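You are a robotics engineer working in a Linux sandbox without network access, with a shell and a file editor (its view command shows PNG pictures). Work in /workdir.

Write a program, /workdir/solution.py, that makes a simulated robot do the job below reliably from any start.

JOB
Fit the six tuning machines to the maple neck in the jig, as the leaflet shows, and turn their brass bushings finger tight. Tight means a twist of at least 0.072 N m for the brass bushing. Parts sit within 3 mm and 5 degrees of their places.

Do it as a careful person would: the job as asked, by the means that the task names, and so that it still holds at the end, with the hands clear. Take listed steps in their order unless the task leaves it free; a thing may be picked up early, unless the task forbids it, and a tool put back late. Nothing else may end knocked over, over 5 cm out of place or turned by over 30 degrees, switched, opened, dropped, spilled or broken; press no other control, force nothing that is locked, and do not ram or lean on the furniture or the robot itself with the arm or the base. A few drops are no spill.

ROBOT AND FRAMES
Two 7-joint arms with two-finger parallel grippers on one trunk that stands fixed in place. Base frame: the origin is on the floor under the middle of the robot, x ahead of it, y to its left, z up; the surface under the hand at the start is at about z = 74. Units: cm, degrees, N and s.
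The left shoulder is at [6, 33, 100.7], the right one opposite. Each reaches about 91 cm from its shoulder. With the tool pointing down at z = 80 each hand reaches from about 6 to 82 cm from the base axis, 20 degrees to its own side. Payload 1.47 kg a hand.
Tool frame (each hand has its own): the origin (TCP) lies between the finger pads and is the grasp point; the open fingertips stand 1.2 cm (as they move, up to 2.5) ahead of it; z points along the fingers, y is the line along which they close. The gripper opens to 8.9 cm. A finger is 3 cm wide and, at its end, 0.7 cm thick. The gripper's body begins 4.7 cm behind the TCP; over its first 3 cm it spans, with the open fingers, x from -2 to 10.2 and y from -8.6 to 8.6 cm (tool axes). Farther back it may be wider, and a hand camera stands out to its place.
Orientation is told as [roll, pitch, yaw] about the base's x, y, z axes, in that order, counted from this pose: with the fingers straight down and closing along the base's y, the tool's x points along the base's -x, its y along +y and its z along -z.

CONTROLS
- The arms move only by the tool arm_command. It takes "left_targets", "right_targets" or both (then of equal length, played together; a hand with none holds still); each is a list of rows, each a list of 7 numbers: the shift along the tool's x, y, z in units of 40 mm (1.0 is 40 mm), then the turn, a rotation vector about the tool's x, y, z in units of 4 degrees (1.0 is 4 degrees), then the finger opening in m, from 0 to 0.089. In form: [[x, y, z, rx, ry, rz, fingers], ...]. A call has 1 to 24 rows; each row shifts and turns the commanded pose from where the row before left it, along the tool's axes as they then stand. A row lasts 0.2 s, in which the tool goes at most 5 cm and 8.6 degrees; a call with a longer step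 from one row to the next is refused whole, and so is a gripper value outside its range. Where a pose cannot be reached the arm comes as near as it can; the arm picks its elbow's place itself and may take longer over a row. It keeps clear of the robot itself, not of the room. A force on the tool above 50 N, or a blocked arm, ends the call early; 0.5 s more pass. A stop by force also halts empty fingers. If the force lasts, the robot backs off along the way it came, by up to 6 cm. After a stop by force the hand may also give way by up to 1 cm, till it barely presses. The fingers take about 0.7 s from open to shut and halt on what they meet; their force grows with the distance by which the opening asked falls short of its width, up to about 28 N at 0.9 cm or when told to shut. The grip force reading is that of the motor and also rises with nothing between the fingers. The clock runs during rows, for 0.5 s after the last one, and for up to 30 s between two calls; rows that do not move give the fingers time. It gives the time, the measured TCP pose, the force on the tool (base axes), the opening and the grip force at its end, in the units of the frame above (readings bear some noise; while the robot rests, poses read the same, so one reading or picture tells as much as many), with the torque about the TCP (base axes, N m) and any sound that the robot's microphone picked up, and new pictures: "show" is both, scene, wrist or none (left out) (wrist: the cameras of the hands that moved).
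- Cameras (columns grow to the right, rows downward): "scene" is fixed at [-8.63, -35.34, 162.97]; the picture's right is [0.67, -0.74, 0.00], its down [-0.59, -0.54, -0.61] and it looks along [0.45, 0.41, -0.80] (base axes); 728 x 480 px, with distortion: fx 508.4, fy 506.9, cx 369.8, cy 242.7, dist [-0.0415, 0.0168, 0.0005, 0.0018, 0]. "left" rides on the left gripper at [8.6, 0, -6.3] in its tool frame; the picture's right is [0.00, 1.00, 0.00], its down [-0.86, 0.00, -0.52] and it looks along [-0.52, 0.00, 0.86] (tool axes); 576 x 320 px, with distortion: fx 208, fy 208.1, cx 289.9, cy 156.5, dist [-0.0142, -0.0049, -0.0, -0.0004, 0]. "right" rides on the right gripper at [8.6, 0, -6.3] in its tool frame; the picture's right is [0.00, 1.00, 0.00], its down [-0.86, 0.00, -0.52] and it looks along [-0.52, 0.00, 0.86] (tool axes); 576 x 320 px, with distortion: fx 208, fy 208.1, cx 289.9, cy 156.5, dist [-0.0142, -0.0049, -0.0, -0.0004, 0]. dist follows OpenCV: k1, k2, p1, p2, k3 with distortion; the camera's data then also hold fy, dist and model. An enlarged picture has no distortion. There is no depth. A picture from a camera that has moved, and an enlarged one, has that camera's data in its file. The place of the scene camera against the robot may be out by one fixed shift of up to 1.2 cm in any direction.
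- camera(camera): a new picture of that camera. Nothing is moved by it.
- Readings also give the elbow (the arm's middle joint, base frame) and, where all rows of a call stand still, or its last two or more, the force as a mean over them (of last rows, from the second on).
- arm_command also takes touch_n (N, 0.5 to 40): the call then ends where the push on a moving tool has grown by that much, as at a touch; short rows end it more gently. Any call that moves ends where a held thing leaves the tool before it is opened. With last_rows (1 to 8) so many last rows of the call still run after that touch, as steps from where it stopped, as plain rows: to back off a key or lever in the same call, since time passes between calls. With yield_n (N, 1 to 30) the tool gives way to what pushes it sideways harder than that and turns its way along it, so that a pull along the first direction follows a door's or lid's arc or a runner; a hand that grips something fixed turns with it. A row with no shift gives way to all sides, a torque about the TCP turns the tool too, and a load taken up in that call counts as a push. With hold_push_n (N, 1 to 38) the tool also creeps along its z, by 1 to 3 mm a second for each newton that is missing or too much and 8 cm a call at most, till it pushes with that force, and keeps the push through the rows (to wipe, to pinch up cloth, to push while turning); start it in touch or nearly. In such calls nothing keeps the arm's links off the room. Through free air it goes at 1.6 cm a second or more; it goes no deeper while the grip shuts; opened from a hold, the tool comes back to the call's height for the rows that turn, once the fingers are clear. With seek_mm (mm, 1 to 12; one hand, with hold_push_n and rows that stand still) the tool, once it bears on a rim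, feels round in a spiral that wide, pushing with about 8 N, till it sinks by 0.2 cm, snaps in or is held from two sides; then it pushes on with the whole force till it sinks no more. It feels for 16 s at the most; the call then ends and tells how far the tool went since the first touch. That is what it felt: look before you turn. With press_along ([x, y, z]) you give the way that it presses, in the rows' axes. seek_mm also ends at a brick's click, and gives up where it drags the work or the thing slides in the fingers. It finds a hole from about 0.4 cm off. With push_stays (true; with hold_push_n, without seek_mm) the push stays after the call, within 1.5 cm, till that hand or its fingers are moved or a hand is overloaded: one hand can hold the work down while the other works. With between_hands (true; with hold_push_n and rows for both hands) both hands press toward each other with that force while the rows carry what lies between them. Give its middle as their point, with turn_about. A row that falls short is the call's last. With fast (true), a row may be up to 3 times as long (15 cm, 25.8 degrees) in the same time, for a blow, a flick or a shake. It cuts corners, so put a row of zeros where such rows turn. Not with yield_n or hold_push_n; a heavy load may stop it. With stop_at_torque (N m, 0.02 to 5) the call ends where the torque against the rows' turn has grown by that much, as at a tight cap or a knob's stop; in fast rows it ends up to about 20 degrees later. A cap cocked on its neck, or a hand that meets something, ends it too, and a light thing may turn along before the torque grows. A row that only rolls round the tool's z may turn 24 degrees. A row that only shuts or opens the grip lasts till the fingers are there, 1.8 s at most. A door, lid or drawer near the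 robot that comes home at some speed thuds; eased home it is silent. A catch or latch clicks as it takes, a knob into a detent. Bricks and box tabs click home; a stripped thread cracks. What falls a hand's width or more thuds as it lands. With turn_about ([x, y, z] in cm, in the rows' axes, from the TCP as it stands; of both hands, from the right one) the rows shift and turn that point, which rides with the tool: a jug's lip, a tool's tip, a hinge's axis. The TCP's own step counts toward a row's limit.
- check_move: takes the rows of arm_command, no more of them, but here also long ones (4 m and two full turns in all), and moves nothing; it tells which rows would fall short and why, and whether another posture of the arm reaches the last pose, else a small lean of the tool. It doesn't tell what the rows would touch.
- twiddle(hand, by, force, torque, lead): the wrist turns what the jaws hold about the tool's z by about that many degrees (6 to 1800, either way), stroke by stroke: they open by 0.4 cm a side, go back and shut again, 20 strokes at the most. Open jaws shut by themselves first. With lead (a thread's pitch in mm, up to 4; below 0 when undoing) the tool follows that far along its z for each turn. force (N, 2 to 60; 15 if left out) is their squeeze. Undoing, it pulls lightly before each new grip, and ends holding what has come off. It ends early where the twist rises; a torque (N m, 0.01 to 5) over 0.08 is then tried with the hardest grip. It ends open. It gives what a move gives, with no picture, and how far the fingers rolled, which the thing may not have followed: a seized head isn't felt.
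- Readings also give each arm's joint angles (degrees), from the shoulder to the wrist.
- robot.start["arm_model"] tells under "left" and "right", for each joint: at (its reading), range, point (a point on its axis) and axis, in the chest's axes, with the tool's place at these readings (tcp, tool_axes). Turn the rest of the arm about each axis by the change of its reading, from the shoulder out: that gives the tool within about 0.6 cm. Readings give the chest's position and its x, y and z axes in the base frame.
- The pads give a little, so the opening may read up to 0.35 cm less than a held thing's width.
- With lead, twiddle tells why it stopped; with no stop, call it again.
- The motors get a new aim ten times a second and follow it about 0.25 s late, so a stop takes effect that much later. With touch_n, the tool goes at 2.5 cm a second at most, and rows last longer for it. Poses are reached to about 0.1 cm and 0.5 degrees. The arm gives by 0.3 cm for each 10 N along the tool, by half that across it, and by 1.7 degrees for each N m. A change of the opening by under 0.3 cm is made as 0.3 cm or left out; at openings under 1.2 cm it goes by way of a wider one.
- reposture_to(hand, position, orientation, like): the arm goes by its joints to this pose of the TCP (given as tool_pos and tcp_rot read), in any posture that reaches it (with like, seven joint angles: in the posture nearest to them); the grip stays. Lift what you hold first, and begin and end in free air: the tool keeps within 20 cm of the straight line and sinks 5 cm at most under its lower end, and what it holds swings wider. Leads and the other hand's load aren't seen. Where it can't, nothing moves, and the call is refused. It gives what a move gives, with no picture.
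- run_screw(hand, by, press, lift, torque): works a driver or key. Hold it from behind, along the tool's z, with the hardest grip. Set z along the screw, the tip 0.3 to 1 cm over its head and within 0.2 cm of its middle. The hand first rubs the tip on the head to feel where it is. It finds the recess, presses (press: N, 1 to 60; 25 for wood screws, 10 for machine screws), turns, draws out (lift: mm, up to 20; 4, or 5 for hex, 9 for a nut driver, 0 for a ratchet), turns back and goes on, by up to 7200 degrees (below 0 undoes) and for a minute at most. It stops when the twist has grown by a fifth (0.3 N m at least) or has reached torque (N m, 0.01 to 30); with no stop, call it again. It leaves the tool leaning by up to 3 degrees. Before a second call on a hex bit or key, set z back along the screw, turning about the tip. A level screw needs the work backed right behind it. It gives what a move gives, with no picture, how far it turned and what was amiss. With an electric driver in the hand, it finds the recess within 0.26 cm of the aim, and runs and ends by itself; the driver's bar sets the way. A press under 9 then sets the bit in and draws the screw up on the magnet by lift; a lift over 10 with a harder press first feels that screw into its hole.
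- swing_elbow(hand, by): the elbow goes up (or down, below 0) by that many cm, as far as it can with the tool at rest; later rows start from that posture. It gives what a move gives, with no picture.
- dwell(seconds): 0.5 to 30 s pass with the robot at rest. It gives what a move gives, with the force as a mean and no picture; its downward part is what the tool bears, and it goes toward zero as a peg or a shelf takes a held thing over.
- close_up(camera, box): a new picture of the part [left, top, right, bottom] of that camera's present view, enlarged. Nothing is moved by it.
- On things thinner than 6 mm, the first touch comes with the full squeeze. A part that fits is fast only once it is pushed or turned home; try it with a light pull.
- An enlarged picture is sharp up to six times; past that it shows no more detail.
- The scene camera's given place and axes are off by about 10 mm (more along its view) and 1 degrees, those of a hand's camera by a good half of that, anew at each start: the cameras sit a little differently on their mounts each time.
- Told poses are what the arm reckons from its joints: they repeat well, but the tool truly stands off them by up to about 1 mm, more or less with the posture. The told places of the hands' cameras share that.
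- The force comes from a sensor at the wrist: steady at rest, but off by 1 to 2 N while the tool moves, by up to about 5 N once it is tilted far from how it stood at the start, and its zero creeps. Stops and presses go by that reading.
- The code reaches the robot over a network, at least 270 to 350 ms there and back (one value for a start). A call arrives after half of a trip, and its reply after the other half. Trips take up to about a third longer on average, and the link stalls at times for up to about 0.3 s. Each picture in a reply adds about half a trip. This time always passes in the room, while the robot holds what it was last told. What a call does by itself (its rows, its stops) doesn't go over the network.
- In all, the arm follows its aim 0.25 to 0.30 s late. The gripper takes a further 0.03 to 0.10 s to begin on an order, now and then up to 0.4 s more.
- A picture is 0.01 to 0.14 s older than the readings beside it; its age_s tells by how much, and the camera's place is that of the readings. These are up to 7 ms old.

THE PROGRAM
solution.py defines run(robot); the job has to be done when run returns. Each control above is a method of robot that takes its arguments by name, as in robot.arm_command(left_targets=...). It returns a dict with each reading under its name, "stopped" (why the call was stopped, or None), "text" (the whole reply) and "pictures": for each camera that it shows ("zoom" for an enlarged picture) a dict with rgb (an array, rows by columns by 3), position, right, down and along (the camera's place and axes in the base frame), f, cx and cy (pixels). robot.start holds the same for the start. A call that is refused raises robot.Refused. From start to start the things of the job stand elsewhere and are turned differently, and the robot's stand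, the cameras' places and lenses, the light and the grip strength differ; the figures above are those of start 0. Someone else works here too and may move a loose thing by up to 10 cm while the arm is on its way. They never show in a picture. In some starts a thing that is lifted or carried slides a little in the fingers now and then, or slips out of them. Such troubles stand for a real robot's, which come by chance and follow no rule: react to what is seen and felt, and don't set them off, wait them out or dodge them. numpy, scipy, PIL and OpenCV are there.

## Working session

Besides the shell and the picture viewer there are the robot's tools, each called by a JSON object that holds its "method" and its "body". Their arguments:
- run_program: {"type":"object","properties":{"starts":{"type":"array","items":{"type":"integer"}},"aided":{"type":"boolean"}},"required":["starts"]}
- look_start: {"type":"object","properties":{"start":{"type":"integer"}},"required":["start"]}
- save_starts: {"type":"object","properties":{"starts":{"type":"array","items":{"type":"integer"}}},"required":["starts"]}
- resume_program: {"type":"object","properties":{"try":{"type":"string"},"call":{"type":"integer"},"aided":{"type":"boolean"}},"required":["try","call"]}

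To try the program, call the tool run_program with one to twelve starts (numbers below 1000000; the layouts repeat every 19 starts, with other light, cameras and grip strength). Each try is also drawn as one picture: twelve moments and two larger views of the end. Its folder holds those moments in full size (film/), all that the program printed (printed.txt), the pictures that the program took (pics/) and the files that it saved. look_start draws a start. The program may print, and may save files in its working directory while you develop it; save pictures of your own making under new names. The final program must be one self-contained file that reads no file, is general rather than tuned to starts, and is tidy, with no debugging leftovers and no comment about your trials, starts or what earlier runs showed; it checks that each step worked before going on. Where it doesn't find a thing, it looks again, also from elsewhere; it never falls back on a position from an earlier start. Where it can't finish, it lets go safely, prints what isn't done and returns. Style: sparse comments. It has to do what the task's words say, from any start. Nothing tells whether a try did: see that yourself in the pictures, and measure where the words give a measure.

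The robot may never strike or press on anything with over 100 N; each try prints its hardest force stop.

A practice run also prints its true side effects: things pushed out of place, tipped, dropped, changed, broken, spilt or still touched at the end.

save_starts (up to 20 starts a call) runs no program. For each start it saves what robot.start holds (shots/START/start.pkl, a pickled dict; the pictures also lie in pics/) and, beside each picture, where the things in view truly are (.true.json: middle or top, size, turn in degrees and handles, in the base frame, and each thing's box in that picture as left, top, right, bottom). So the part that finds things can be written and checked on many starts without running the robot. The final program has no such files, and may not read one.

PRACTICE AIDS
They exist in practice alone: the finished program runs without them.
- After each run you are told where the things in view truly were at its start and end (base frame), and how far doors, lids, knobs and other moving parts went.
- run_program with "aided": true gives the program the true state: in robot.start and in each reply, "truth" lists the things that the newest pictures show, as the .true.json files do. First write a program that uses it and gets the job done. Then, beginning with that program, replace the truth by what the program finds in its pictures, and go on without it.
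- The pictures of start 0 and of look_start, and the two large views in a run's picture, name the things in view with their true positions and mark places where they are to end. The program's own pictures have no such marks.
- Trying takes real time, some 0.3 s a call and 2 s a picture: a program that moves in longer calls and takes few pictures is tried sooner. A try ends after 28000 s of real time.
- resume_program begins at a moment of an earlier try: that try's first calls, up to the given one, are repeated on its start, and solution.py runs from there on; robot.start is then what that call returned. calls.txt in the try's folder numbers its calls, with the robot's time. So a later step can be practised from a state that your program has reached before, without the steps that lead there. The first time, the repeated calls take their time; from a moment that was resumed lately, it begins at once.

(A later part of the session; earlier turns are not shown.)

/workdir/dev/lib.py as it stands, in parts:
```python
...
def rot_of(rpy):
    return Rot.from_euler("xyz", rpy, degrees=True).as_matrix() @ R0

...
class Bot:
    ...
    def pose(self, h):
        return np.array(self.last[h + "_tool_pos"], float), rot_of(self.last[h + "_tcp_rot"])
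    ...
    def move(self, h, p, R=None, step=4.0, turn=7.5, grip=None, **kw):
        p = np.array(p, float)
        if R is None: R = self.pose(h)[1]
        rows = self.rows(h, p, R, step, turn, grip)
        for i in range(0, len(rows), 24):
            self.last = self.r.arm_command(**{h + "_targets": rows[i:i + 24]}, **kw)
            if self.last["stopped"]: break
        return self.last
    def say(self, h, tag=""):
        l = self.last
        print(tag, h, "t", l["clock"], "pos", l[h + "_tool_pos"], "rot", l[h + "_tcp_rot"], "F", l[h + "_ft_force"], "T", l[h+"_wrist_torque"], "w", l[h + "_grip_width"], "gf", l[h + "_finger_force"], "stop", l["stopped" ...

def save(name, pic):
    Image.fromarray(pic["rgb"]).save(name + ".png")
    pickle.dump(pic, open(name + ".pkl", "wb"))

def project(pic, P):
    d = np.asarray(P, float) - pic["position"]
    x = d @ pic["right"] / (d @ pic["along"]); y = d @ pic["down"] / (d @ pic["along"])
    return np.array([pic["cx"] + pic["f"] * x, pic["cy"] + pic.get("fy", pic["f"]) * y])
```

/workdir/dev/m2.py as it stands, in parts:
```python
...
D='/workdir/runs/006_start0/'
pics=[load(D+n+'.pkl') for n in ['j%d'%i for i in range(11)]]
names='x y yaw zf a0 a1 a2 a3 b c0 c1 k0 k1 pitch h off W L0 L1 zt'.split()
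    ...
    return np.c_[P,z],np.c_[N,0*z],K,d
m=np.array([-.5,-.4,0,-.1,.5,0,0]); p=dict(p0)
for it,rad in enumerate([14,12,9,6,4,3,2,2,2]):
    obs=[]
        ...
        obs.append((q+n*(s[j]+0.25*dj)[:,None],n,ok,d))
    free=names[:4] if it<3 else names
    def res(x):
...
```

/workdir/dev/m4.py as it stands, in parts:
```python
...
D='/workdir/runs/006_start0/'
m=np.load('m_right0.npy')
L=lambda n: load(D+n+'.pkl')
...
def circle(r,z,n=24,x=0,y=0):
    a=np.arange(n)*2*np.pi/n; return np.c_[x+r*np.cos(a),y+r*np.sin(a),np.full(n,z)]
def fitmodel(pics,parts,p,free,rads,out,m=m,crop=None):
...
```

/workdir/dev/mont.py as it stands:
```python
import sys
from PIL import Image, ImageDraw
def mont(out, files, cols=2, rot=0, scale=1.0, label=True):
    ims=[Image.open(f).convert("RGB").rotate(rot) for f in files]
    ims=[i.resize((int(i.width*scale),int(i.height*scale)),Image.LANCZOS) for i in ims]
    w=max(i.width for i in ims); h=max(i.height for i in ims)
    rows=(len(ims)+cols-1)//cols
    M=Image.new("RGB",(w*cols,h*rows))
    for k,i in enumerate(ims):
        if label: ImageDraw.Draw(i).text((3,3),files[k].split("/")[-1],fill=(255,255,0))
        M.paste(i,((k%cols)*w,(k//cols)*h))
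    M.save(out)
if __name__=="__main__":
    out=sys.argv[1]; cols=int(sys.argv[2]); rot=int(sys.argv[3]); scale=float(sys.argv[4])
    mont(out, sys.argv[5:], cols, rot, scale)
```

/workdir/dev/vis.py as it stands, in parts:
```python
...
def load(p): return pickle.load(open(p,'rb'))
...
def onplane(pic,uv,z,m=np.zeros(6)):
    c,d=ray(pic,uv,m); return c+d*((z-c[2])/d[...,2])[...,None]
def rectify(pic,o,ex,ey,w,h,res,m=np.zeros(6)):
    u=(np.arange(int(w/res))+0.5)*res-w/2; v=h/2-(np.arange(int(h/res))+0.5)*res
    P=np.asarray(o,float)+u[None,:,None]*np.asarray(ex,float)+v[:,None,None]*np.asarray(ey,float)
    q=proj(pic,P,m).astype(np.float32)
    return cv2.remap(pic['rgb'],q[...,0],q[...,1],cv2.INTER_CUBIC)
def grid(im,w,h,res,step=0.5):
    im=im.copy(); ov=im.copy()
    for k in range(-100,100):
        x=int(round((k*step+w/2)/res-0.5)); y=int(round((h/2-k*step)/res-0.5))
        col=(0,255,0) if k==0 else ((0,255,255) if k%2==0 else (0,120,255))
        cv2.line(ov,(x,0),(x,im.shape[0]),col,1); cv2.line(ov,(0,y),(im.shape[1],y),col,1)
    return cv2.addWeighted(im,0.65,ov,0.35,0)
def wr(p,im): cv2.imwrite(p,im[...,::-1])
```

View /tmp/a.png

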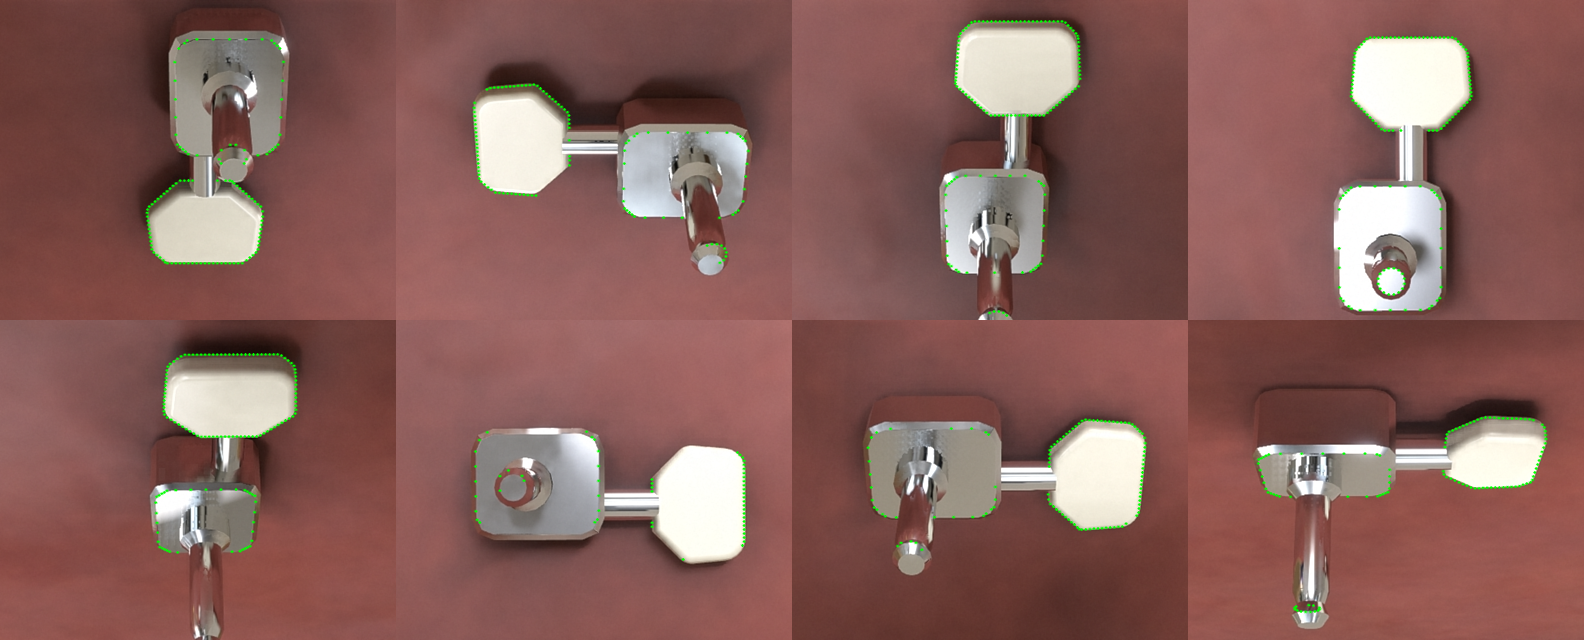

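View /tmp/b171.png

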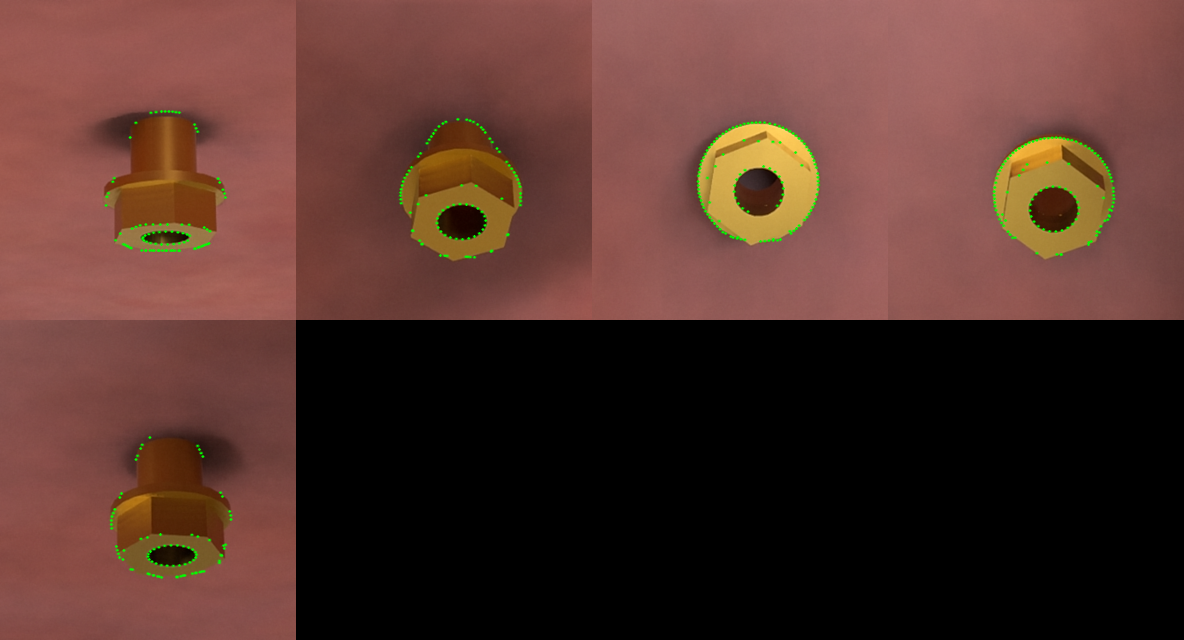

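```bash
cd /workdir/dev && cat > m5.py <<'EOF'
from m4 import *
def bush(p):
    return [(circle(p['hr'],p['top'],24),1),(circle(p['hex']/np.cos(np.pi/6),p['top'],6),8),
            (np.vstack([circle(p['fr'],p['f0'],36),circle(p['fr'],p['f1'],36)]),0),(np.vstack([circle(p['sr'],p['s0'],36),circle(p['sr'],p['f0'],36)]),0)]
p=dict(x=42.667,y=-33.175,yaw=201,hr=0.31,top=1.6,hex=0.6,sr=0.42,f0=0.92,f1=1.06,fr=0.78,s0=0.1)
pics=[L('b%d'%i) for i in range(5)]
q=fitmodel(pics,bush,p,list(p),[4,3,2,2],'/tmp/b.png',crop=140)
def post(p): return [(circle(p['pr'],p['pz'],16),2)]
p=dict(x=53.24,y=-32.89,yaw=0,pr=0.2,pz=3.9)
pics=[L('t%d'%i) for i in range(8)]
q=fitmodel(pics,post,p,list(p),[6,4,3,2,2],'/tmp/c.png',crop=90)
def holes(p): return [(circle(p['r'],p['z'],12,s*p['a'],k*p['pitch']),2) for s in(-1,1) for k in(-1,0,1)]
pics=[L('n%d'%i) for i in range(4)]
for pic in pics[2:3]:
    g=pic['rgb'][...,0]; lab,n=ndi.label(g<110)
    c=[ndi.center_of_mass(lab==i)[::-1] for i in range(1,n+1) if 150<(lab==i).sum()<900]
    P=onplane(pic,np.array(c),75.5,m); print(P.round(2)); 
p=dict(x=P[:,0].mean(),y=P[:,1].mean(),yaw=-3,r=0.5,z=1.5,a=2.05,pitch=3.8)
q=fitmodel(pics,holes,p,list(p),[8,6,4,3,2,2],'/tmp/c.png',crop=90)
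a=np.radians(q['yaw']); ex=np.array([np.cos(a),np.sin(a),0]); ey=np.array([-np.sin(a),np.cos(a),0]); ez=np.array([0,0,1.]); C=np.array([q['x'],q['y'],0])
def R(n,o,e1,e2,w,h,res,m=m): return grid(rectify(L(n),o,e1,e2,w,h,res,m),w,h,res)
A=R('n2',C+[0,0,74+q['z']]+2*ey,ey,-ex,21,9,0.02)
a=np.radians(-34.5); tx=np.array([np.cos(a),np.sin(a),0]); ty=np.array([-np.sin(a),np.cos(a),0])
B=R('t7',[53.24,-32.89,76.1],ty,ez,3.0,4.5,0.01)
a=np.radians(-30); ty=np.array([-np.sin(a),np.cos(a),0])
Cc=R('b0',[42.667,-33.175,75.1],ty,ez,2.0,2.25,0.005)
wr('/tmp/a.png',np.hstack([A,B,Cc]))
EOF
python3 m5.py
```

```text
595 0.3 {'x': 42.654, 'y': -33.187, 'yaw': 200.889, 'hr': 0.309, 'top': 1.595, 'hex': 0.604, 'sr': 0.43, 'f0': 0.941, 'f1': 1.105, 'fr': 0.777, 's0': 0.098}
159 0.49 {'x': 53.279, 'y': -32.842, 'yaw': 5.365, 'pr': 0.205, 'pz': 3.96}
[[23.38 12.39 75.5 ]
 [27.3  -1.12 75.5 ]
 [27.47  2.58 75.5 ]
 [27.68  6.36 75.5 ]
 [27.89 12.16 75.5 ]
 [31.49 -1.4  75.5 ]
 [31.68  2.38 75.5 ]
 [31.88  6.15 75.5 ]]
42 0.4 {'x': 28.73, 'y': 4.69, 'yaw': -5.982, 'r': 1.156, 'z': 1.439, 'a': 1.274, 'pitch': 3.694}
```

View /tmp/a.png

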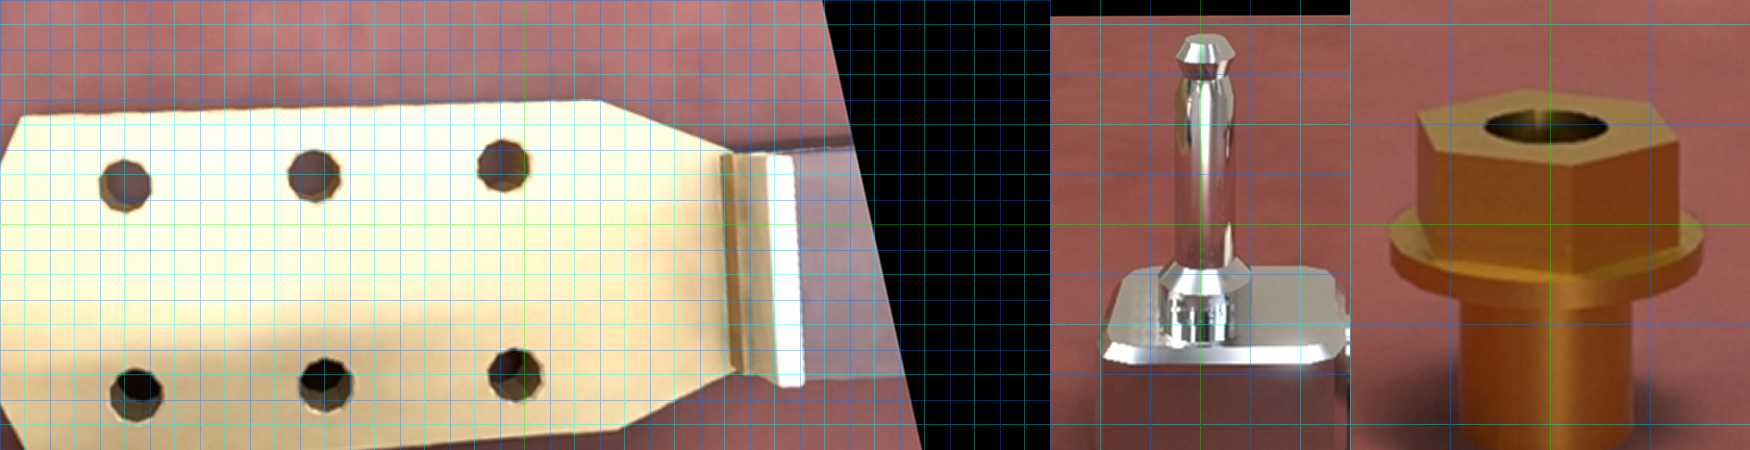

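```bash
cd /workdir/dev && cat > m6.py <<'EOF'
from m4 import *
def rot(V,a): return V@Rot.from_euler('z',a,degrees=True).as_matrix().T
def holes(p): return [(rot(circle(p['r'],p['z'],10),p['ph'])+[s*p['a'],k*p['pitch'],0],3) for s in(-1,1) for k in(-1,0,1)]
def head(p):
    h=np.array([[p['w0'],p['y0']],[p['w1'],p['y1']],[p['w2'],p['y2']],[p['w3'],p['y3']]]); o=np.vstack([h,h[::-1]*[-1,1]])
    return holes(p)+[(np.c_[o,np.full(8,p['z'])],10)]
pics=[L('n%d'%i) for i in range(4)]
p=dict(x=29.58,y=2.48,yaw=-3,r=0.54,z=1.5,a=2.1,pitch=3.8,ph=18,w0=1.5,y0=-7.2,w1=3.6,y1=-5.9,w2=3.3,y2=5.9,w3=2.2,y3=8.3)
q=fitmodel(pics,holes,p,list(p)[:8],[8,6,4,3,2,2],'/tmp/c.png',crop=90)
q=fitmodel(pics,head,q,list(p),[12,8,6,4,3,2,2],'/tmp/c.png',crop=90)
import re
src=open('m2.py').read().replace("['j%d'%i for i in range(11)]","['lj%d'%i for i in range(5)]").replace('m_right0','m_left0').replace("m=np.array([-.5,-.4,0,-.1,.5,0,0])","m=np.zeros(7)").replace("free=names[:4] if it<3 else names","free=names[:3]").replace("[14,12,9,6,4,3,2,2,2]","[22,18,14,9,6,4,3,2,2]")
src=src.replace("; p=dict(p0)","; p={'x': 43.513, 'y': 3.127, 'yaw': -0.099, 'zf': 76.476, 'a0': 1.057, 'a1': 3.543, 'a2': 4.207, 'a3': 6.345, 'b': 1.045, 'c0': -0.848, 'c1': 0.044, 'k0': -1.697, 'k1': 0.893, 'pitch': 3.801, 'h': 0.478, 'off': -0.001, 'W': 7.509, 'L0': -7.018, 'L1': 6.801, 'zt': 76.956}")
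g={}; exec(src,g); ml=g['m']
ex=np.array([1.,0,0]); ey=np.array([0,1.,0]); ez=np.array([0,0,1.])
def R(n,o,e1,e2,w,h,res,m=ml): return grid(rectify(L(n),o,e1,e2,w,h,res,m),w,h,res)
A=R('h0',[43.6,48,77.7],ex,ey,10,10,0.02)
B=R('h3',[40.2,48,78],-ey,ez,10,10,0.02)
Cc=R('h1',[43.6,48,78],ex,ez,10,10,0.02)
E=R('e1',[32,48,76.5],ex,ey,10,10,0.02)
F=R('e0',[29.3,48,76],-ey,ez,10,10,0.02)
G=R('n3',[27.8,11,76],-ey,ez,10,10,0.02,m)
wr('/tmp/a.png',np.vstack([np.hstack([A,B,Cc]),np.hstack([E,F,G])]))
EOF
python3 m6.py | cut -c1-330
```

```text
720 0.28 {'x': 29.606, 'y': 2.473, 'yaw': -2.97, 'r': 0.535, 'z': 1.459, 'a': 2.095, 'pitch': 3.791, 'ph': 14.429, 'w0': 1.5, 'y0': -7.2, 'w1': 3.6, 'y1': -5.9, 'w2': 3.3, 'y2': 5.9, 'w3': 2.2, 'y3': 8.3}
1010 0.25 {'x': 29.607, 'y': 2.472, 'yaw': -2.977, 'r': 0.537, 'z': 1.458, 'a': 2.094, 'pitch': 3.791, 'ph': 0.463, 'w0': 1.398, 'y0': -6.89, 'w1': 3.597, 'y1': -5.789, 'w2': 3.297, 'y2': 5.784, 'w3': 2.271, 'y3': 8.113}
0 855 0.256 [-0.708  0.321  0.143 -0.051 -0.159 -0.193 -0.001] 
1 973 0.178 [-0.692  0.26   0.247 -0.217 -0.213 -0.197 -0.004] 
2 979 0.169 [-0.683  0.274  0.225 -0.184 -0.235 -0.195 -0.003] {'x': 43.489, 'y': 3.214, 'yaw': -0.198, 'zf': 76.476, 'a0': 1.057, 'a1': 3.543, 'a2': 4.207, 'a3': 6.345, 'b': 1.045, 'c0': -0.848, 'c1': 0.044, 'k0': -1.697, 'k1': 0.893, 'pitch': 3.801, 'h': 0.478, 'off': -0.001, 'W': 7.509, 'L0': -7.018, 'L1': 6.801, 'zt': 76.956
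3 974 0.171 [-0.686  0.285  0.211 -0.155 -0.229 -0.194 -0.002] 
4 974 0.171 [-0.686  0.287  0.212 -0.151 -0.228 -0.192 -0.002] 
5 974 0.171 [-0.686  0.287  0.212 -0.151 -0.228 -0.192 -0.002] 
6 974 0.171 [-0.686  0.287  0.212 -0.151 -0.228 -0.192 -0.002] 
7 974 0.171 [-0.686  0.287  0.212 -0.151 -0.228 -0.192 -0.002] 
8 974 0.171 [-0.686  0.287  0.212 -0.151 -0.228 -0.192 -0.002] {'x': 43.489, 'y': 3.214, 'yaw': -0.198, 'zf': 76.476, 'a0': 1.057, 'a1': 3.543, 'a2': 4.207, 'a3': 6.345, 'b': 1.045, 'c0': -0.848, 'c1': 0.044, 'k0': -1.697, 'k1': 0.893, 'pitch': 3.801, 'h': 0.478, 'off': -0.001, 'W': 7.509, 'L0': -7.018, 'L1': 6.801, 'zt': 76.956
0.16235687077357291 208
0.07620978994631837 197
0.2712724141965077 199
0.2345153470131648 175
0.18648797850645327 188
```

View /tmp/a.png

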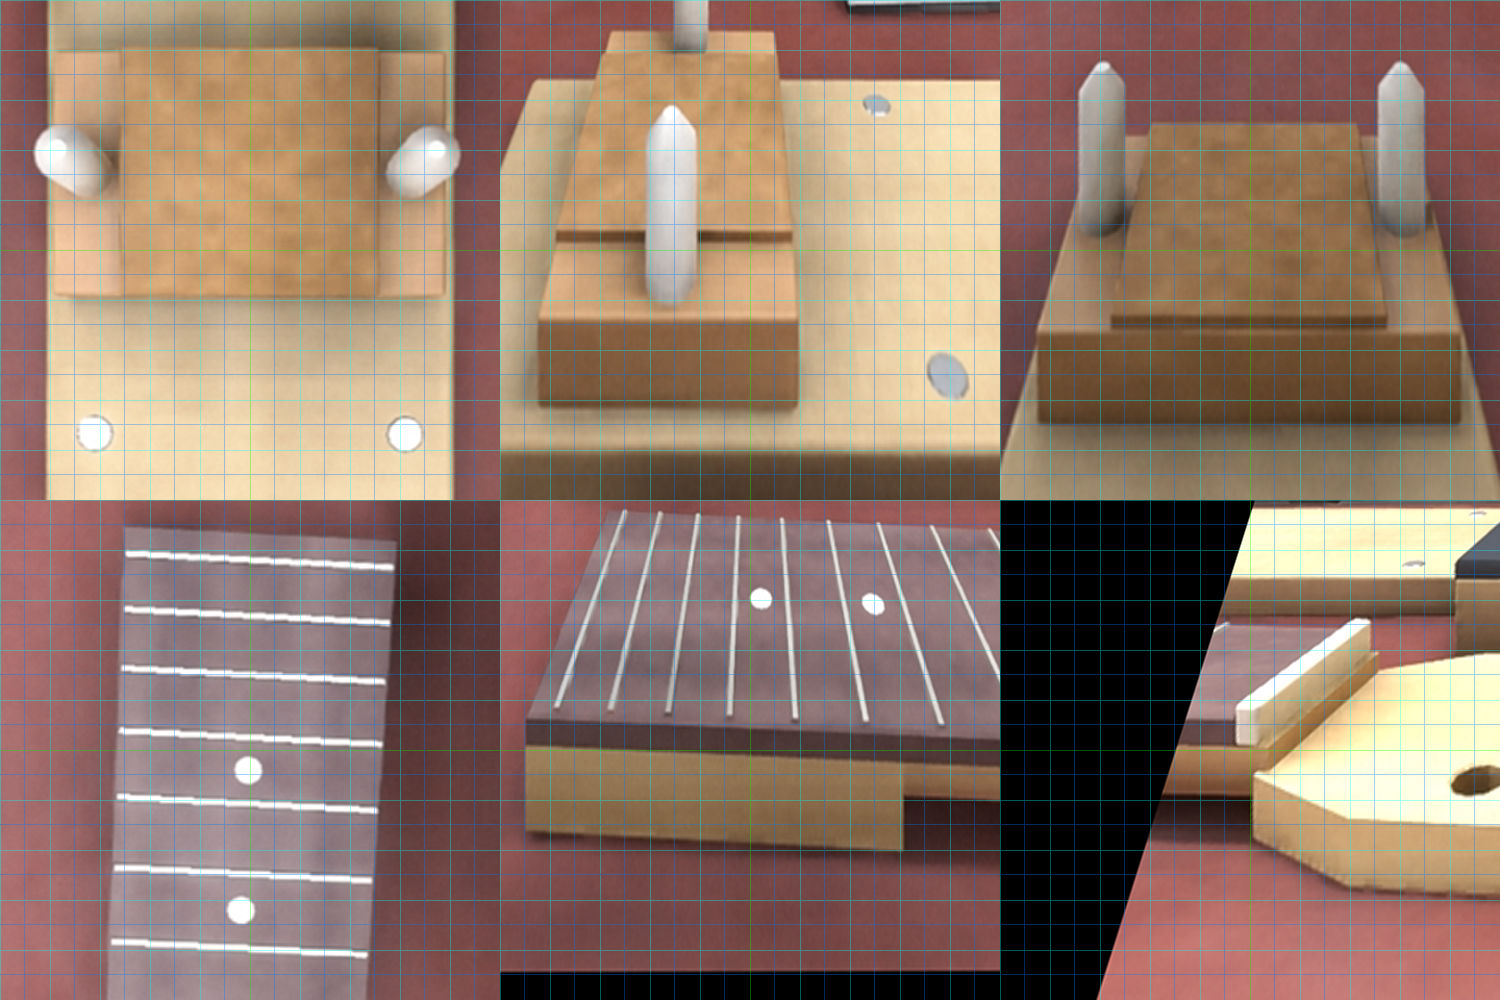

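```bash
cd /workdir
cat >> dev/lib.py <<'EOF'

CAM = np.array([8.6, 0, -6.3]); ALONG = np.array([-0.5188, 0, 0.8549])
def yawR(y): return rot_of([0, 0, y])
def rz(a): return Rot.from_euler("z", a, degrees=True).as_matrix()
class Bot2(Bot):
    def __init__(self, robot):
        super().__init__(robot); self.yaw = {h: robot.start[h + "_tcp_rot"][2] for h in ("left", "right")}
        if self.yaw["right"] > 60: self.yaw["right"] -= 360
        if self.yaw["left"] < -60: self.yaw["left"] += 360
    def go(self, h, p, yaw, **kw):
        p0 = self.pose(h)[0]; y0 = self.yaw[h]; n = int(abs(yaw - y0) // 150) + 1
        for i in range(1, n + 1):
            self.move(h, p0 + (np.array(p) - p0) * i / n, yawR(y0 + (yaw - y0) * i / n), **kw)
        self.yaw[h] = yaw
    def fingers(self, h, w):
        self.grip[h] = w; self.last = self.r.arm_command(**{h + "_targets": [[0] * 6 + [w]]})
    def shot(self, h, name, P=None, z=None):
        if P is None:
            r = self.r.camera(camera=h); pic = r["pictures"][h]
        else:
            if h == "scene": fake = self.r.start["pictures"]["scene"] if "scene" in self.r.start["pictures"] else self.r.camera(camera="scene")["pictures"]["scene"]; W, H = 728, 480
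            else:
                p, R = self.pose(h); W, H = 576, 320
                fake = dict(position=p + R @ CAM, right=R[:, 1], down=R @ np.array([-0.8549, 0, -0.5188]), along=R @ ALONG, f=208, cx=289.9, cy=156.5)
            u, v = project(fake, P)
            w, hh = W / 2 / z, H / 2 / z
            u = np.clip(u, w, W - w); v = np.clip(v, hh, H - hh)
            r = self.r.close_up(camera=h, box=[int(u - w), int(v - hh), int(u + w), int(v + hh)]); pic = r["pictures"]["zoom"]
        pic = dict(pic)
        if h != "scene": pic["tool"] = self.pose(h)
        save(name, pic); return pic
EOF
cat > dev/e4.py <<'EOF'
def run(robot):
    b = Bot2(robot); h = "right"
    b.move("left", [35, 45, 105], rot_of([0, 0, 0]))
    T = [(38.6, -10.4, 80), (23.8, -32.4, 95), (66.8, -18.4, 140), (54.3, -31.7, -34), (57.4, -8.9, 169), (50.5, -15.1, 114)]
    J = np.array([43.513, 3.127, 0])
    for i, (x, y, a) in enumerate(T):
        P = np.array([x, y, 0]) - rz(a) @ [0.26, 1.5, 0]
        s = 1 if i < 3 else -1; ta = -90 * s
        G = J + [2.1 * s, 3.8 * (1 - i % 3), 0]
        opts = [((a + d + 300) % 360 - 300, (ta + d + 300) % 360 - 300) for d in (0, 180)]
        opts = [o for o in opts if o[0] < 0]
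        y1, y2 = min(opts, key=lambda o: abs(o[1] + 90))
        b.go(h, P + [0, 0, 86], y1, grip=0.018)
        b.go(h, P + [0, 0, 81.5], y1); b.say(h, "above"); b.shot(h, "a%d" % i, P + [0, 0, 75], 2.5)
        b.go(h, P + [0, 0, 78.6], y1); b.say(h, "down")
        b.fingers(h, 0); b.say(h, "shut")
        off = b.pose(h)[1].T @ (P - b.pose(h)[0]); off[1:] = 0
        b.go(h, P + [0, 0, 85.5], y1); b.shot(h, "b%d" % i, P + [0, 0, 82], 2.5)
        G = G - yawR(y2) @ off
        b.go(h, G + [0, 0, 85.5], y2); b.go(h, G + [0, 0, 82.5], y2); b.say(h, "over"); b.shot(h, "c%d" % i, G + [0, 0, 78], 2.5)
        b.go(h, G + [0, 0, 81.9], y2); b.say(h, "over2 " + str(G))
        b.go(h, G + [0, 0, 80.7], y2, step=0.15, touch_n=6); b.say(h, "in")
        b.fingers(h, 0.018); b.go(h, G + [0, 0, 84], y2); b.shot(h, "d%d" % i, G + [0, 0, 77], 2.5)
        b.go(h, G + [0, 0, 86], y2)
    b.go(h, [44, -3, 90], 0); b.shot(h, "end", J + [0, 0, 77], 2)
EOF
cat dev/lib.py dev/e4.py > solution.py
```

```text
(no output)
```

{"method": "run_program", "body": {"starts": [0], "aided": true}}

```text
start 0: the program ran to its end; ended at 154 s after 103 calls; force stops 3, the hardest at 50 N; side effects: none; picture: runs/007_start0/film.png
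truly, at the start (base frame, cm): maple neck middle [30.7, 23.9, 75.4], turned -93.0 degrees; tuning machine middle [38.6, -10.4, 75.9], turned 80.0 degrees; tuning machine middle [23.8, -32.4, 75.9], turned 95.0 degrees; tuning machine middle [66.8, -18.4, 75.9], turned 140.0 degrees; tuning machine middle [54.3, -31.7, 75.9], turned -34.0 degrees; tuning machine middle [57.4, -8.9, 75.9], turned 169.0 degrees; tuning machine middle [50.5, -15.1, 75.9], turned 114.0 degrees; brass bushing middle [42.7, -33.1, 74.7], turned 171.0 degrees; brass bushing middle [41.7, -16.6, 74.7], turned -98.0 degrees; brass bushing middle [22.4, -4.9, 74.7], turned -60.0 degrees; brass bushing middle [42.1, -27.1, 74.7], turned 109.0 degrees; brass bushing middle [23.0, 13.6, 74.7], turned 94.0 degrees; brass bushing middle [42.1, -20.3, 74.7], turned -83.0 degrees; leaflet middle [63.5, 23.2, 87.3], turned -88.0 degrees; small peg board middle [28.5, -16.0, 74.9], turned -90.0 degrees
truly, at the end (base frame, cm): maple neck middle [30.7, 23.9, 75.4], turned -93.0 degrees; tuning machine middle [47.1, 6.8, 78.3], turned -90.0 degrees; tuning machine middle [47.1, 2.7, 78.4], turned -94.0 degrees; tuning machine middle [66.8, -18.4, 75.9], turned 140.0 degrees; tuning machine middle [39.9, 7.2, 78.3], turned 90.0 degrees; tuning machine middle [40.0, 3.5, 78.5], turned 92.0 degrees; tuning machine middle [39.9, -0.4, 78.3], turned 90.0 degrees; brass bushing middle [42.7, -33.1, 74.7], turned 171.0 degrees; brass bushing middle [41.7, -16.6, 74.7], turned -98.0 degrees; brass bushing middle [22.4, -4.9, 74.7], turned -60.0 degrees; brass bushing middle [42.1, -27.1, 74.7], turned 109.0 degrees; brass bushing middle [23.0, 13.6, 74.7], turned 94.0 degrees; brass bushing middle [42.1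, -20.3, 74.7], turned -83.0 degrees; small peg board middle [28.5, -16.0, 74.9], turned -90.0 degrees; leaflet middle [63.5, 23.2, 87.3], turned -88.0 degrees
2] T [0.09, -0.04, 0.01] w 0.55 gf 26.6 stop None
over2 [41.413       6.96517432  0.        ] right t 103.5 pos [41.5, 6.92, 81.97] rot [-0.6, 0.1, -90.1] F [-0.5, -0.5, -0.2] T [0.08, -0.08, 0.0] w 0.55 gf 27.0 stop None
in right t 106.3 pos [41.36, 6.97, 81.04] rot [0.2, 0.0, -89.6] F [-0.1, -0.7, 1.0] T [0.08, -0.04, 0.01] w 0.55 gf 26.9 stop stopped in row 9 (right hand): the force on the tool changed by as much as was asked; the commanded pose now lies on the row's line, as far along as the tool got
above right t 114.5 pos [57.91, -7.49, 81.41] rot [0.0, 0.2, -10.9] F [-0.3, 0.1, 0.4] T [0.0, -0.05, 0.01] w 1.79 gf 0.0 stop None
down right t 116.1 pos [57.95, -7.47, 78.62] rot [0.1, -0.5, -11.0] F [-0.1, -0.4, 0.4] T [0.07, -0.02, 0.01] w 1.79 gf 0.0 stop None
shut right t 117.3 pos [57.95, -7.51, 78.6] rot [0.1, -0.5, -11.0] F [-0.1, -0.9, 0.4] T [0.12, -0.01, 0.01] w 0.55 gf 27.0 stop None
over right t 123.5 pos [41.36, 2.49, 82.5] rot [-0.2, -0.2, -89.9] F [-0.2, -0.4, -0.1] T [0.05, -0.04, 0.0] w 0.55 gf 26.5 stop None
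over2 [41.413       2.42642442  0.        ] right t 125.1 pos [41.47, 2.39, 81.85] rot [0.2, 0.1, -89.9] F [-0.3, -0.7, -0.1] T [0.11, -0.06, 0.01] w 0.55 gf 26.4 stop None
in right t 127.1 pos [41.48, 2.44, 81.6] rot [0.2, 0.1, -89.9] F [-0.5, -0.5, 0.5] T [0.05, -0.04, 0.01] w 0.55 gf 27.0 stop stopped in row 6 (right hand): the force on the tool changed by as much as was asked; the commanded pose now lies on the row's line, as far along as the tool got
above right t 134.2 pos [52.02, -14.77, 81.48] rot [-0.2, 0.0, -66.0] F [-0.5, -0.1, 0.7] T [0.02, -0.06, 0.0] w 1.79 gf 0.0 stop None
down right t 136.0 pos [51.91, -14.71, 78.62] rot [-0.1, 0.0, -66.0] F [-0.3, -0.4, 0.4] T [0.06, -0.06, 0.0] w 1.79 gf 0.1 stop None
shut right t 137.3 pos [51.94, -14.75, 78.6] rot [-0.1, 0.0, -66.1] F [-0.3, -0.5, 0.4] T [0.06, -0.05, 0.0] w 0.55 gf 27.3 stop None
over right t 142.1 pos [41.37, -0.59, 82.47] rot [0.0, 0.2, -89.6] F [-0.3, -0.5, 0.2] T [0.06, -0.05, 0.0] w 0.55 gf 26.8 stop None
over2 [41.413      -0.67903339  0.        ] right t 143.7 pos [41.44, -0.67, 81.95] rot [-0.1, 0.2, -90.1] F [-0.1, -0.5, 0.1] T [0.08, -0.02, 0.01] w 0.55 gf 27.0 stop None
in right t 146.0 pos [41.43, -0.65, 81.33] rot [0.0, 0.2, -90.1] F [0.0, -0.6, 0.2] T [0.09, 0.0, 0.01] w 0.55 gf 26.6 stop stopped in row 8 (right hand): the force on the tool changed by as much as was asked; the commanded pose now lies on the row's line, as far along as the tool got
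```

```bash
cd /workdir; d=$(ls -d runs/*|tail -1); echo $d; cd $d; cut -c1-190 printed.txt | grep -v "above\|over r" | head -24; python3 ../../dev/mont.py /tmp/a.png 4 0 0.75 a0.png b0.png c0.png d0.png a2.png b2.png c2.png d2.png a3.png b3.png c3.png d3.png a5.png b5.png c5.png end.png; tail -3 calls.txt
```

```text
runs/007_start0
down right t 15.2 pos [40.06, -10.9, 78.57] rot [-0.4, 0.1, 80.2] F [-0.3, -0.4, 0.0] T [0.06, -0.04, 0.0] w 1.77 gf 0.0 stop None
shut right t 16.6 pos [40.01, -10.87, 78.57] rot [-0.4, 0.1, 80.2] F [0.0, -0.3, 0.3] T [0.04, 0.02, 0.0] w 0.55 gf 27.4 stop None
over2 [45.613       7.02204244  0.        ] right t 28.1 pos [45.52, 6.99, 81.83] rot [0.2, -0.2, -90.0] F [-0.2, 0.1, -0.6] T [-0.01, -0.02, 0.0] w 0.55 gf 26.6 stop None
in right t 30.6 pos [45.61, 6.98, 80.98] rot [0.1, -0.2, -90.0] F [-1.8, -2.5, 4.4] T [0.06, 0.04, 0.0] w 0.55 gf 27.1 stop None
down right t 44.5 pos [25.32, -32.49, 78.62] rot [0.1, 0.1, 95.0] F [-0.4, -0.7, 0.1] T [0.1, -0.06, 0.0] w 1.79 gf 0.0 stop None
shut right t 45.8 pos [25.3, -32.48, 78.63] rot [0.0, 0.2, 95.0] F [-0.3, -0.7, 0.0] T [0.11, -0.03, 0.0] w 0.55 gf 26.7 stop None
over2 [45.613       3.35189941  0.        ] right t 57.0 pos [45.67, 3.28, 81.82] rot [-0.4, 0.1, -90.3] F [-0.1, -0.4, -0.2] T [0.06, -0.02, 0.01] w 0.55 gf 27.1 stop None
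in right t 58.9 pos [45.6, 3.48, 81.62] rot [0.0, 0.4, -90.1] F [0.0, -0.2, 0.6] T [0.07, 0.0, 0.0] w 0.55 gf 27.0 stop stopped in row 5 (right hand): the force on the tool changed by as muc
down right t 70.4 pos [66.58, -14.66, 83.41] rot [-2.6, 4.9, 141.7] F [-0.5, -0.6, -0.2] T [0.08, -0.06, 0.01] w 1.79 gf 0.0 stop stopped in row 2 (right hand): the force on the tool passed 
shut right t 71.7 pos [66.51, -14.69, 83.29] rot [-2.2, 4.5, 141.6] F [-1.5, -1.2, 0.4] T [0.15, -0.14, -0.11] w 0.0 gf 22.7 stop None
over2 [45.613       3.03708239  0.        ] right t 80.7 pos [45.77, 3.03, 82.74] rot [0.3, -0.3, -89.9] F [-0.6, -8.7, 22.7] T [-0.25, 0.01, 0.0] w 0.0 gf 23.2 stop None
in right t 82.2 pos [45.67, 3.08, 82.76] rot [0.4, -0.4, -89.9] F [-0.8, -1.0, 2.3] T [0.1, -0.03, 0.0] w 0.0 gf 22.6 stop stopped in row 3 (right hand): the force on the tool changed by as 
down right t 93.4 pos [53.28, -32.81, 78.65] rot [0.0, 0.0, 146.0] F [-0.4, -0.7, 0.4] T [0.12, -0.06, 0.02] w 1.79 gf 0.1 stop None
shut right t 94.7 pos [53.25, -32.86, 78.64] rot [0.0, 0.0, 146.0] F [-0.8, -0.5, 0.4] T [0.06, -0.1, 0.02] w 0.55 gf 27.5 stop None
over2 [41.413       6.96517432  0.        ] right t 103.5 pos [41.5, 6.92, 81.97] rot [-0.6, 0.1, -90.1] F [-0.5, -0.5, -0.2] T [0.08, -0.08, 0.0] w 0.55 gf 27.0 stop None
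in right t 106.3 pos [41.36, 6.97, 81.04] rot [0.2, 0.0, -89.6] F [-0.1, -0.7, 1.0] T [0.08, -0.04, 0.01] w 0.55 gf 26.9 stop stopped in row 9 (right hand): the force on the tool changed by 
down right t 116.1 pos [57.95, -7.47, 78.62] rot [0.1, -0.5, -11.0] F [-0.1, -0.4, 0.4] T [0.07, -0.02, 0.01] w 1.79 gf 0.0 stop None
shut right t 117.3 pos [57.95, -7.51, 78.6] rot [0.1, -0.5, -11.0] F [-0.1, -0.9, 0.4] T [0.12, -0.01, 0.01] w 0.55 gf 27.0 stop None
over2 [41.413       2.42642442  0.        ] right t 125.1 pos [41.47, 2.39, 81.85] rot [0.2, 0.1, -89.9] F [-0.3, -0.7, -0.1] T [0.11, -0.06, 0.01] w 0.55 gf 26.4 stop None
in right t 127.1 pos [41.48, 2.44, 81.6] rot [0.2, 0.1, -89.9] F [-0.5, -0.5, 0.5] T [0.05, -0.04, 0.01] w 0.55 gf 27.0 stop stopped in row 6 (right hand): the force on the tool changed by a
down right t 136.0 pos [51.91, -14.71, 78.62] rot [-0.1, 0.0, -66.0] F [-0.3, -0.4, 0.4] T [0.06, -0.06, 0.0] w 1.79 gf 0.1 stop None
shut right t 137.3 pos [51.94, -14.75, 78.6] rot [-0.1, 0.0, -66.1] F [-0.3, -0.5, 0.4] T [0.06, -0.05, 0.0] w 0.55 gf 27.3 stop None
over2 [41.413      -0.67903339  0.        ] right t 143.7 pos [41.44, -0.67, 81.95] rot [-0.1, 0.2, -90.1] F [-0.1, -0.5, 0.1] T [0.08, -0.02, 0.01] w 0.55 gf 27.0 stop None
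in right t 146.0 pos [41.43, -0.65, 81.33] rot [0.0, 0.2, -90.1] F [0.0, -0.6, 0.2] T [0.09, 0.0, 0.01] w 0.55 gf 26.6 stop stopped in row 8 (right hand): the force on the tool changed by as
101 149.8 s arm_command
102 153.2 s arm_command
103 153.6 s close_up
```

View /tmp/a.png

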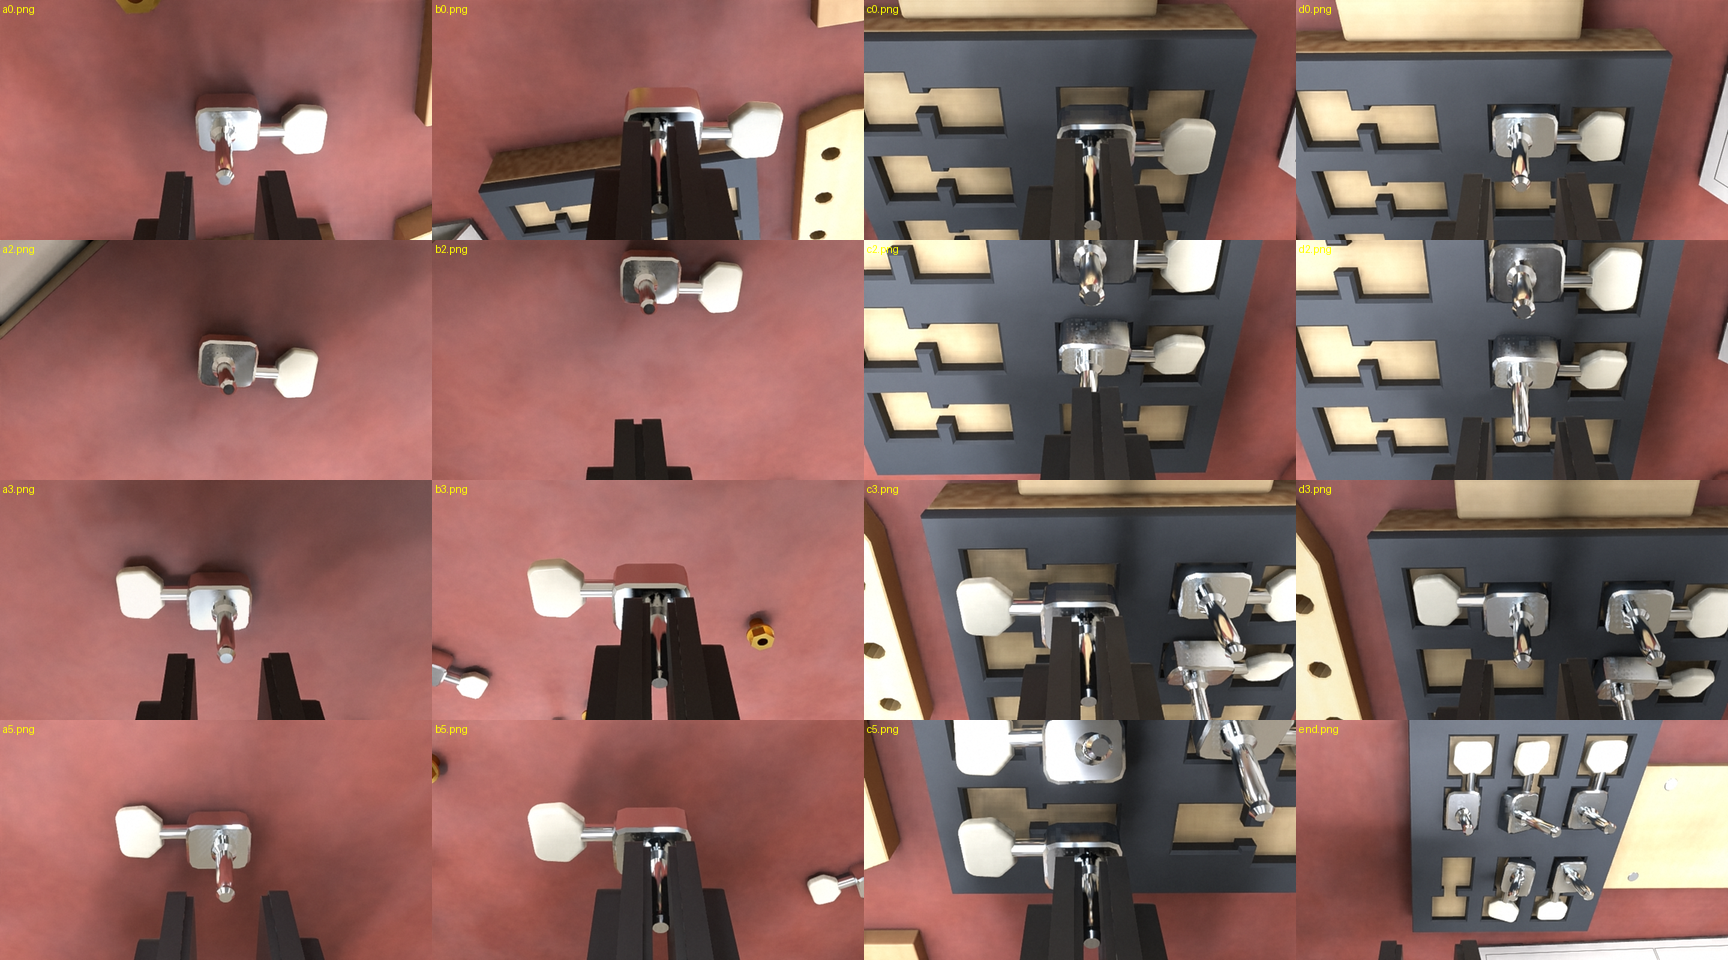

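```bash
cd /workdir/runs/007_start0; grep -n "passed" printed.txt | cut -c1-500; ls film; python3 - <<'EOF'
import sys; sys.path.insert(0,'/workdir/dev')
from vis import *
import pickle, json
ims=[]
for s in (0,1,10,13,19,23,24,27):
    d=pickle.load(open(f'/workdir/shots/{s}/start.pkl','rb'))
    ims.append(grid(rectify(d['pictures']['scene'],[50,10,74],[0,-1,0],[1,0,0],170,100,0.4),170,100,0.4,10))
wr('/tmp/a.png',np.vstack([np.hstack(ims[:4]),np.hstack(ims[4:])]))
EOF
```

```text
13:above right t 68.7 pos [66.37, -14.61, 84.35] rot [-1.7, 4.6, 142.7] F [-0.9, -0.6, -0.1] T [0.08, -0.08, 0.01] w 1.79 gf 0.0 stop stopped in row 2 (right hand): the force on the tool passed its limit at 50 N (the readings are from after the stop); the commanded pose is now the measured one
14:down right t 70.4 pos [66.58, -14.66, 83.41] rot [-2.6, 4.9, 141.7] F [-0.5, -0.6, -0.2] T [0.08, -0.06, 0.01] w 1.79 gf 0.0 stop stopped in row 2 (right hand): the force on the tool passed its limit at 50 N (the readings are from after the stop); the commanded pose is now the measured one
00_0s.png
01_14s.png
02_28s.png
03_42s.png
04_54s.png
05_67s.png
06_84s.png
07_96s.png
08_107s.png
09_122s.png
10_137s.png
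11_154s.png
```

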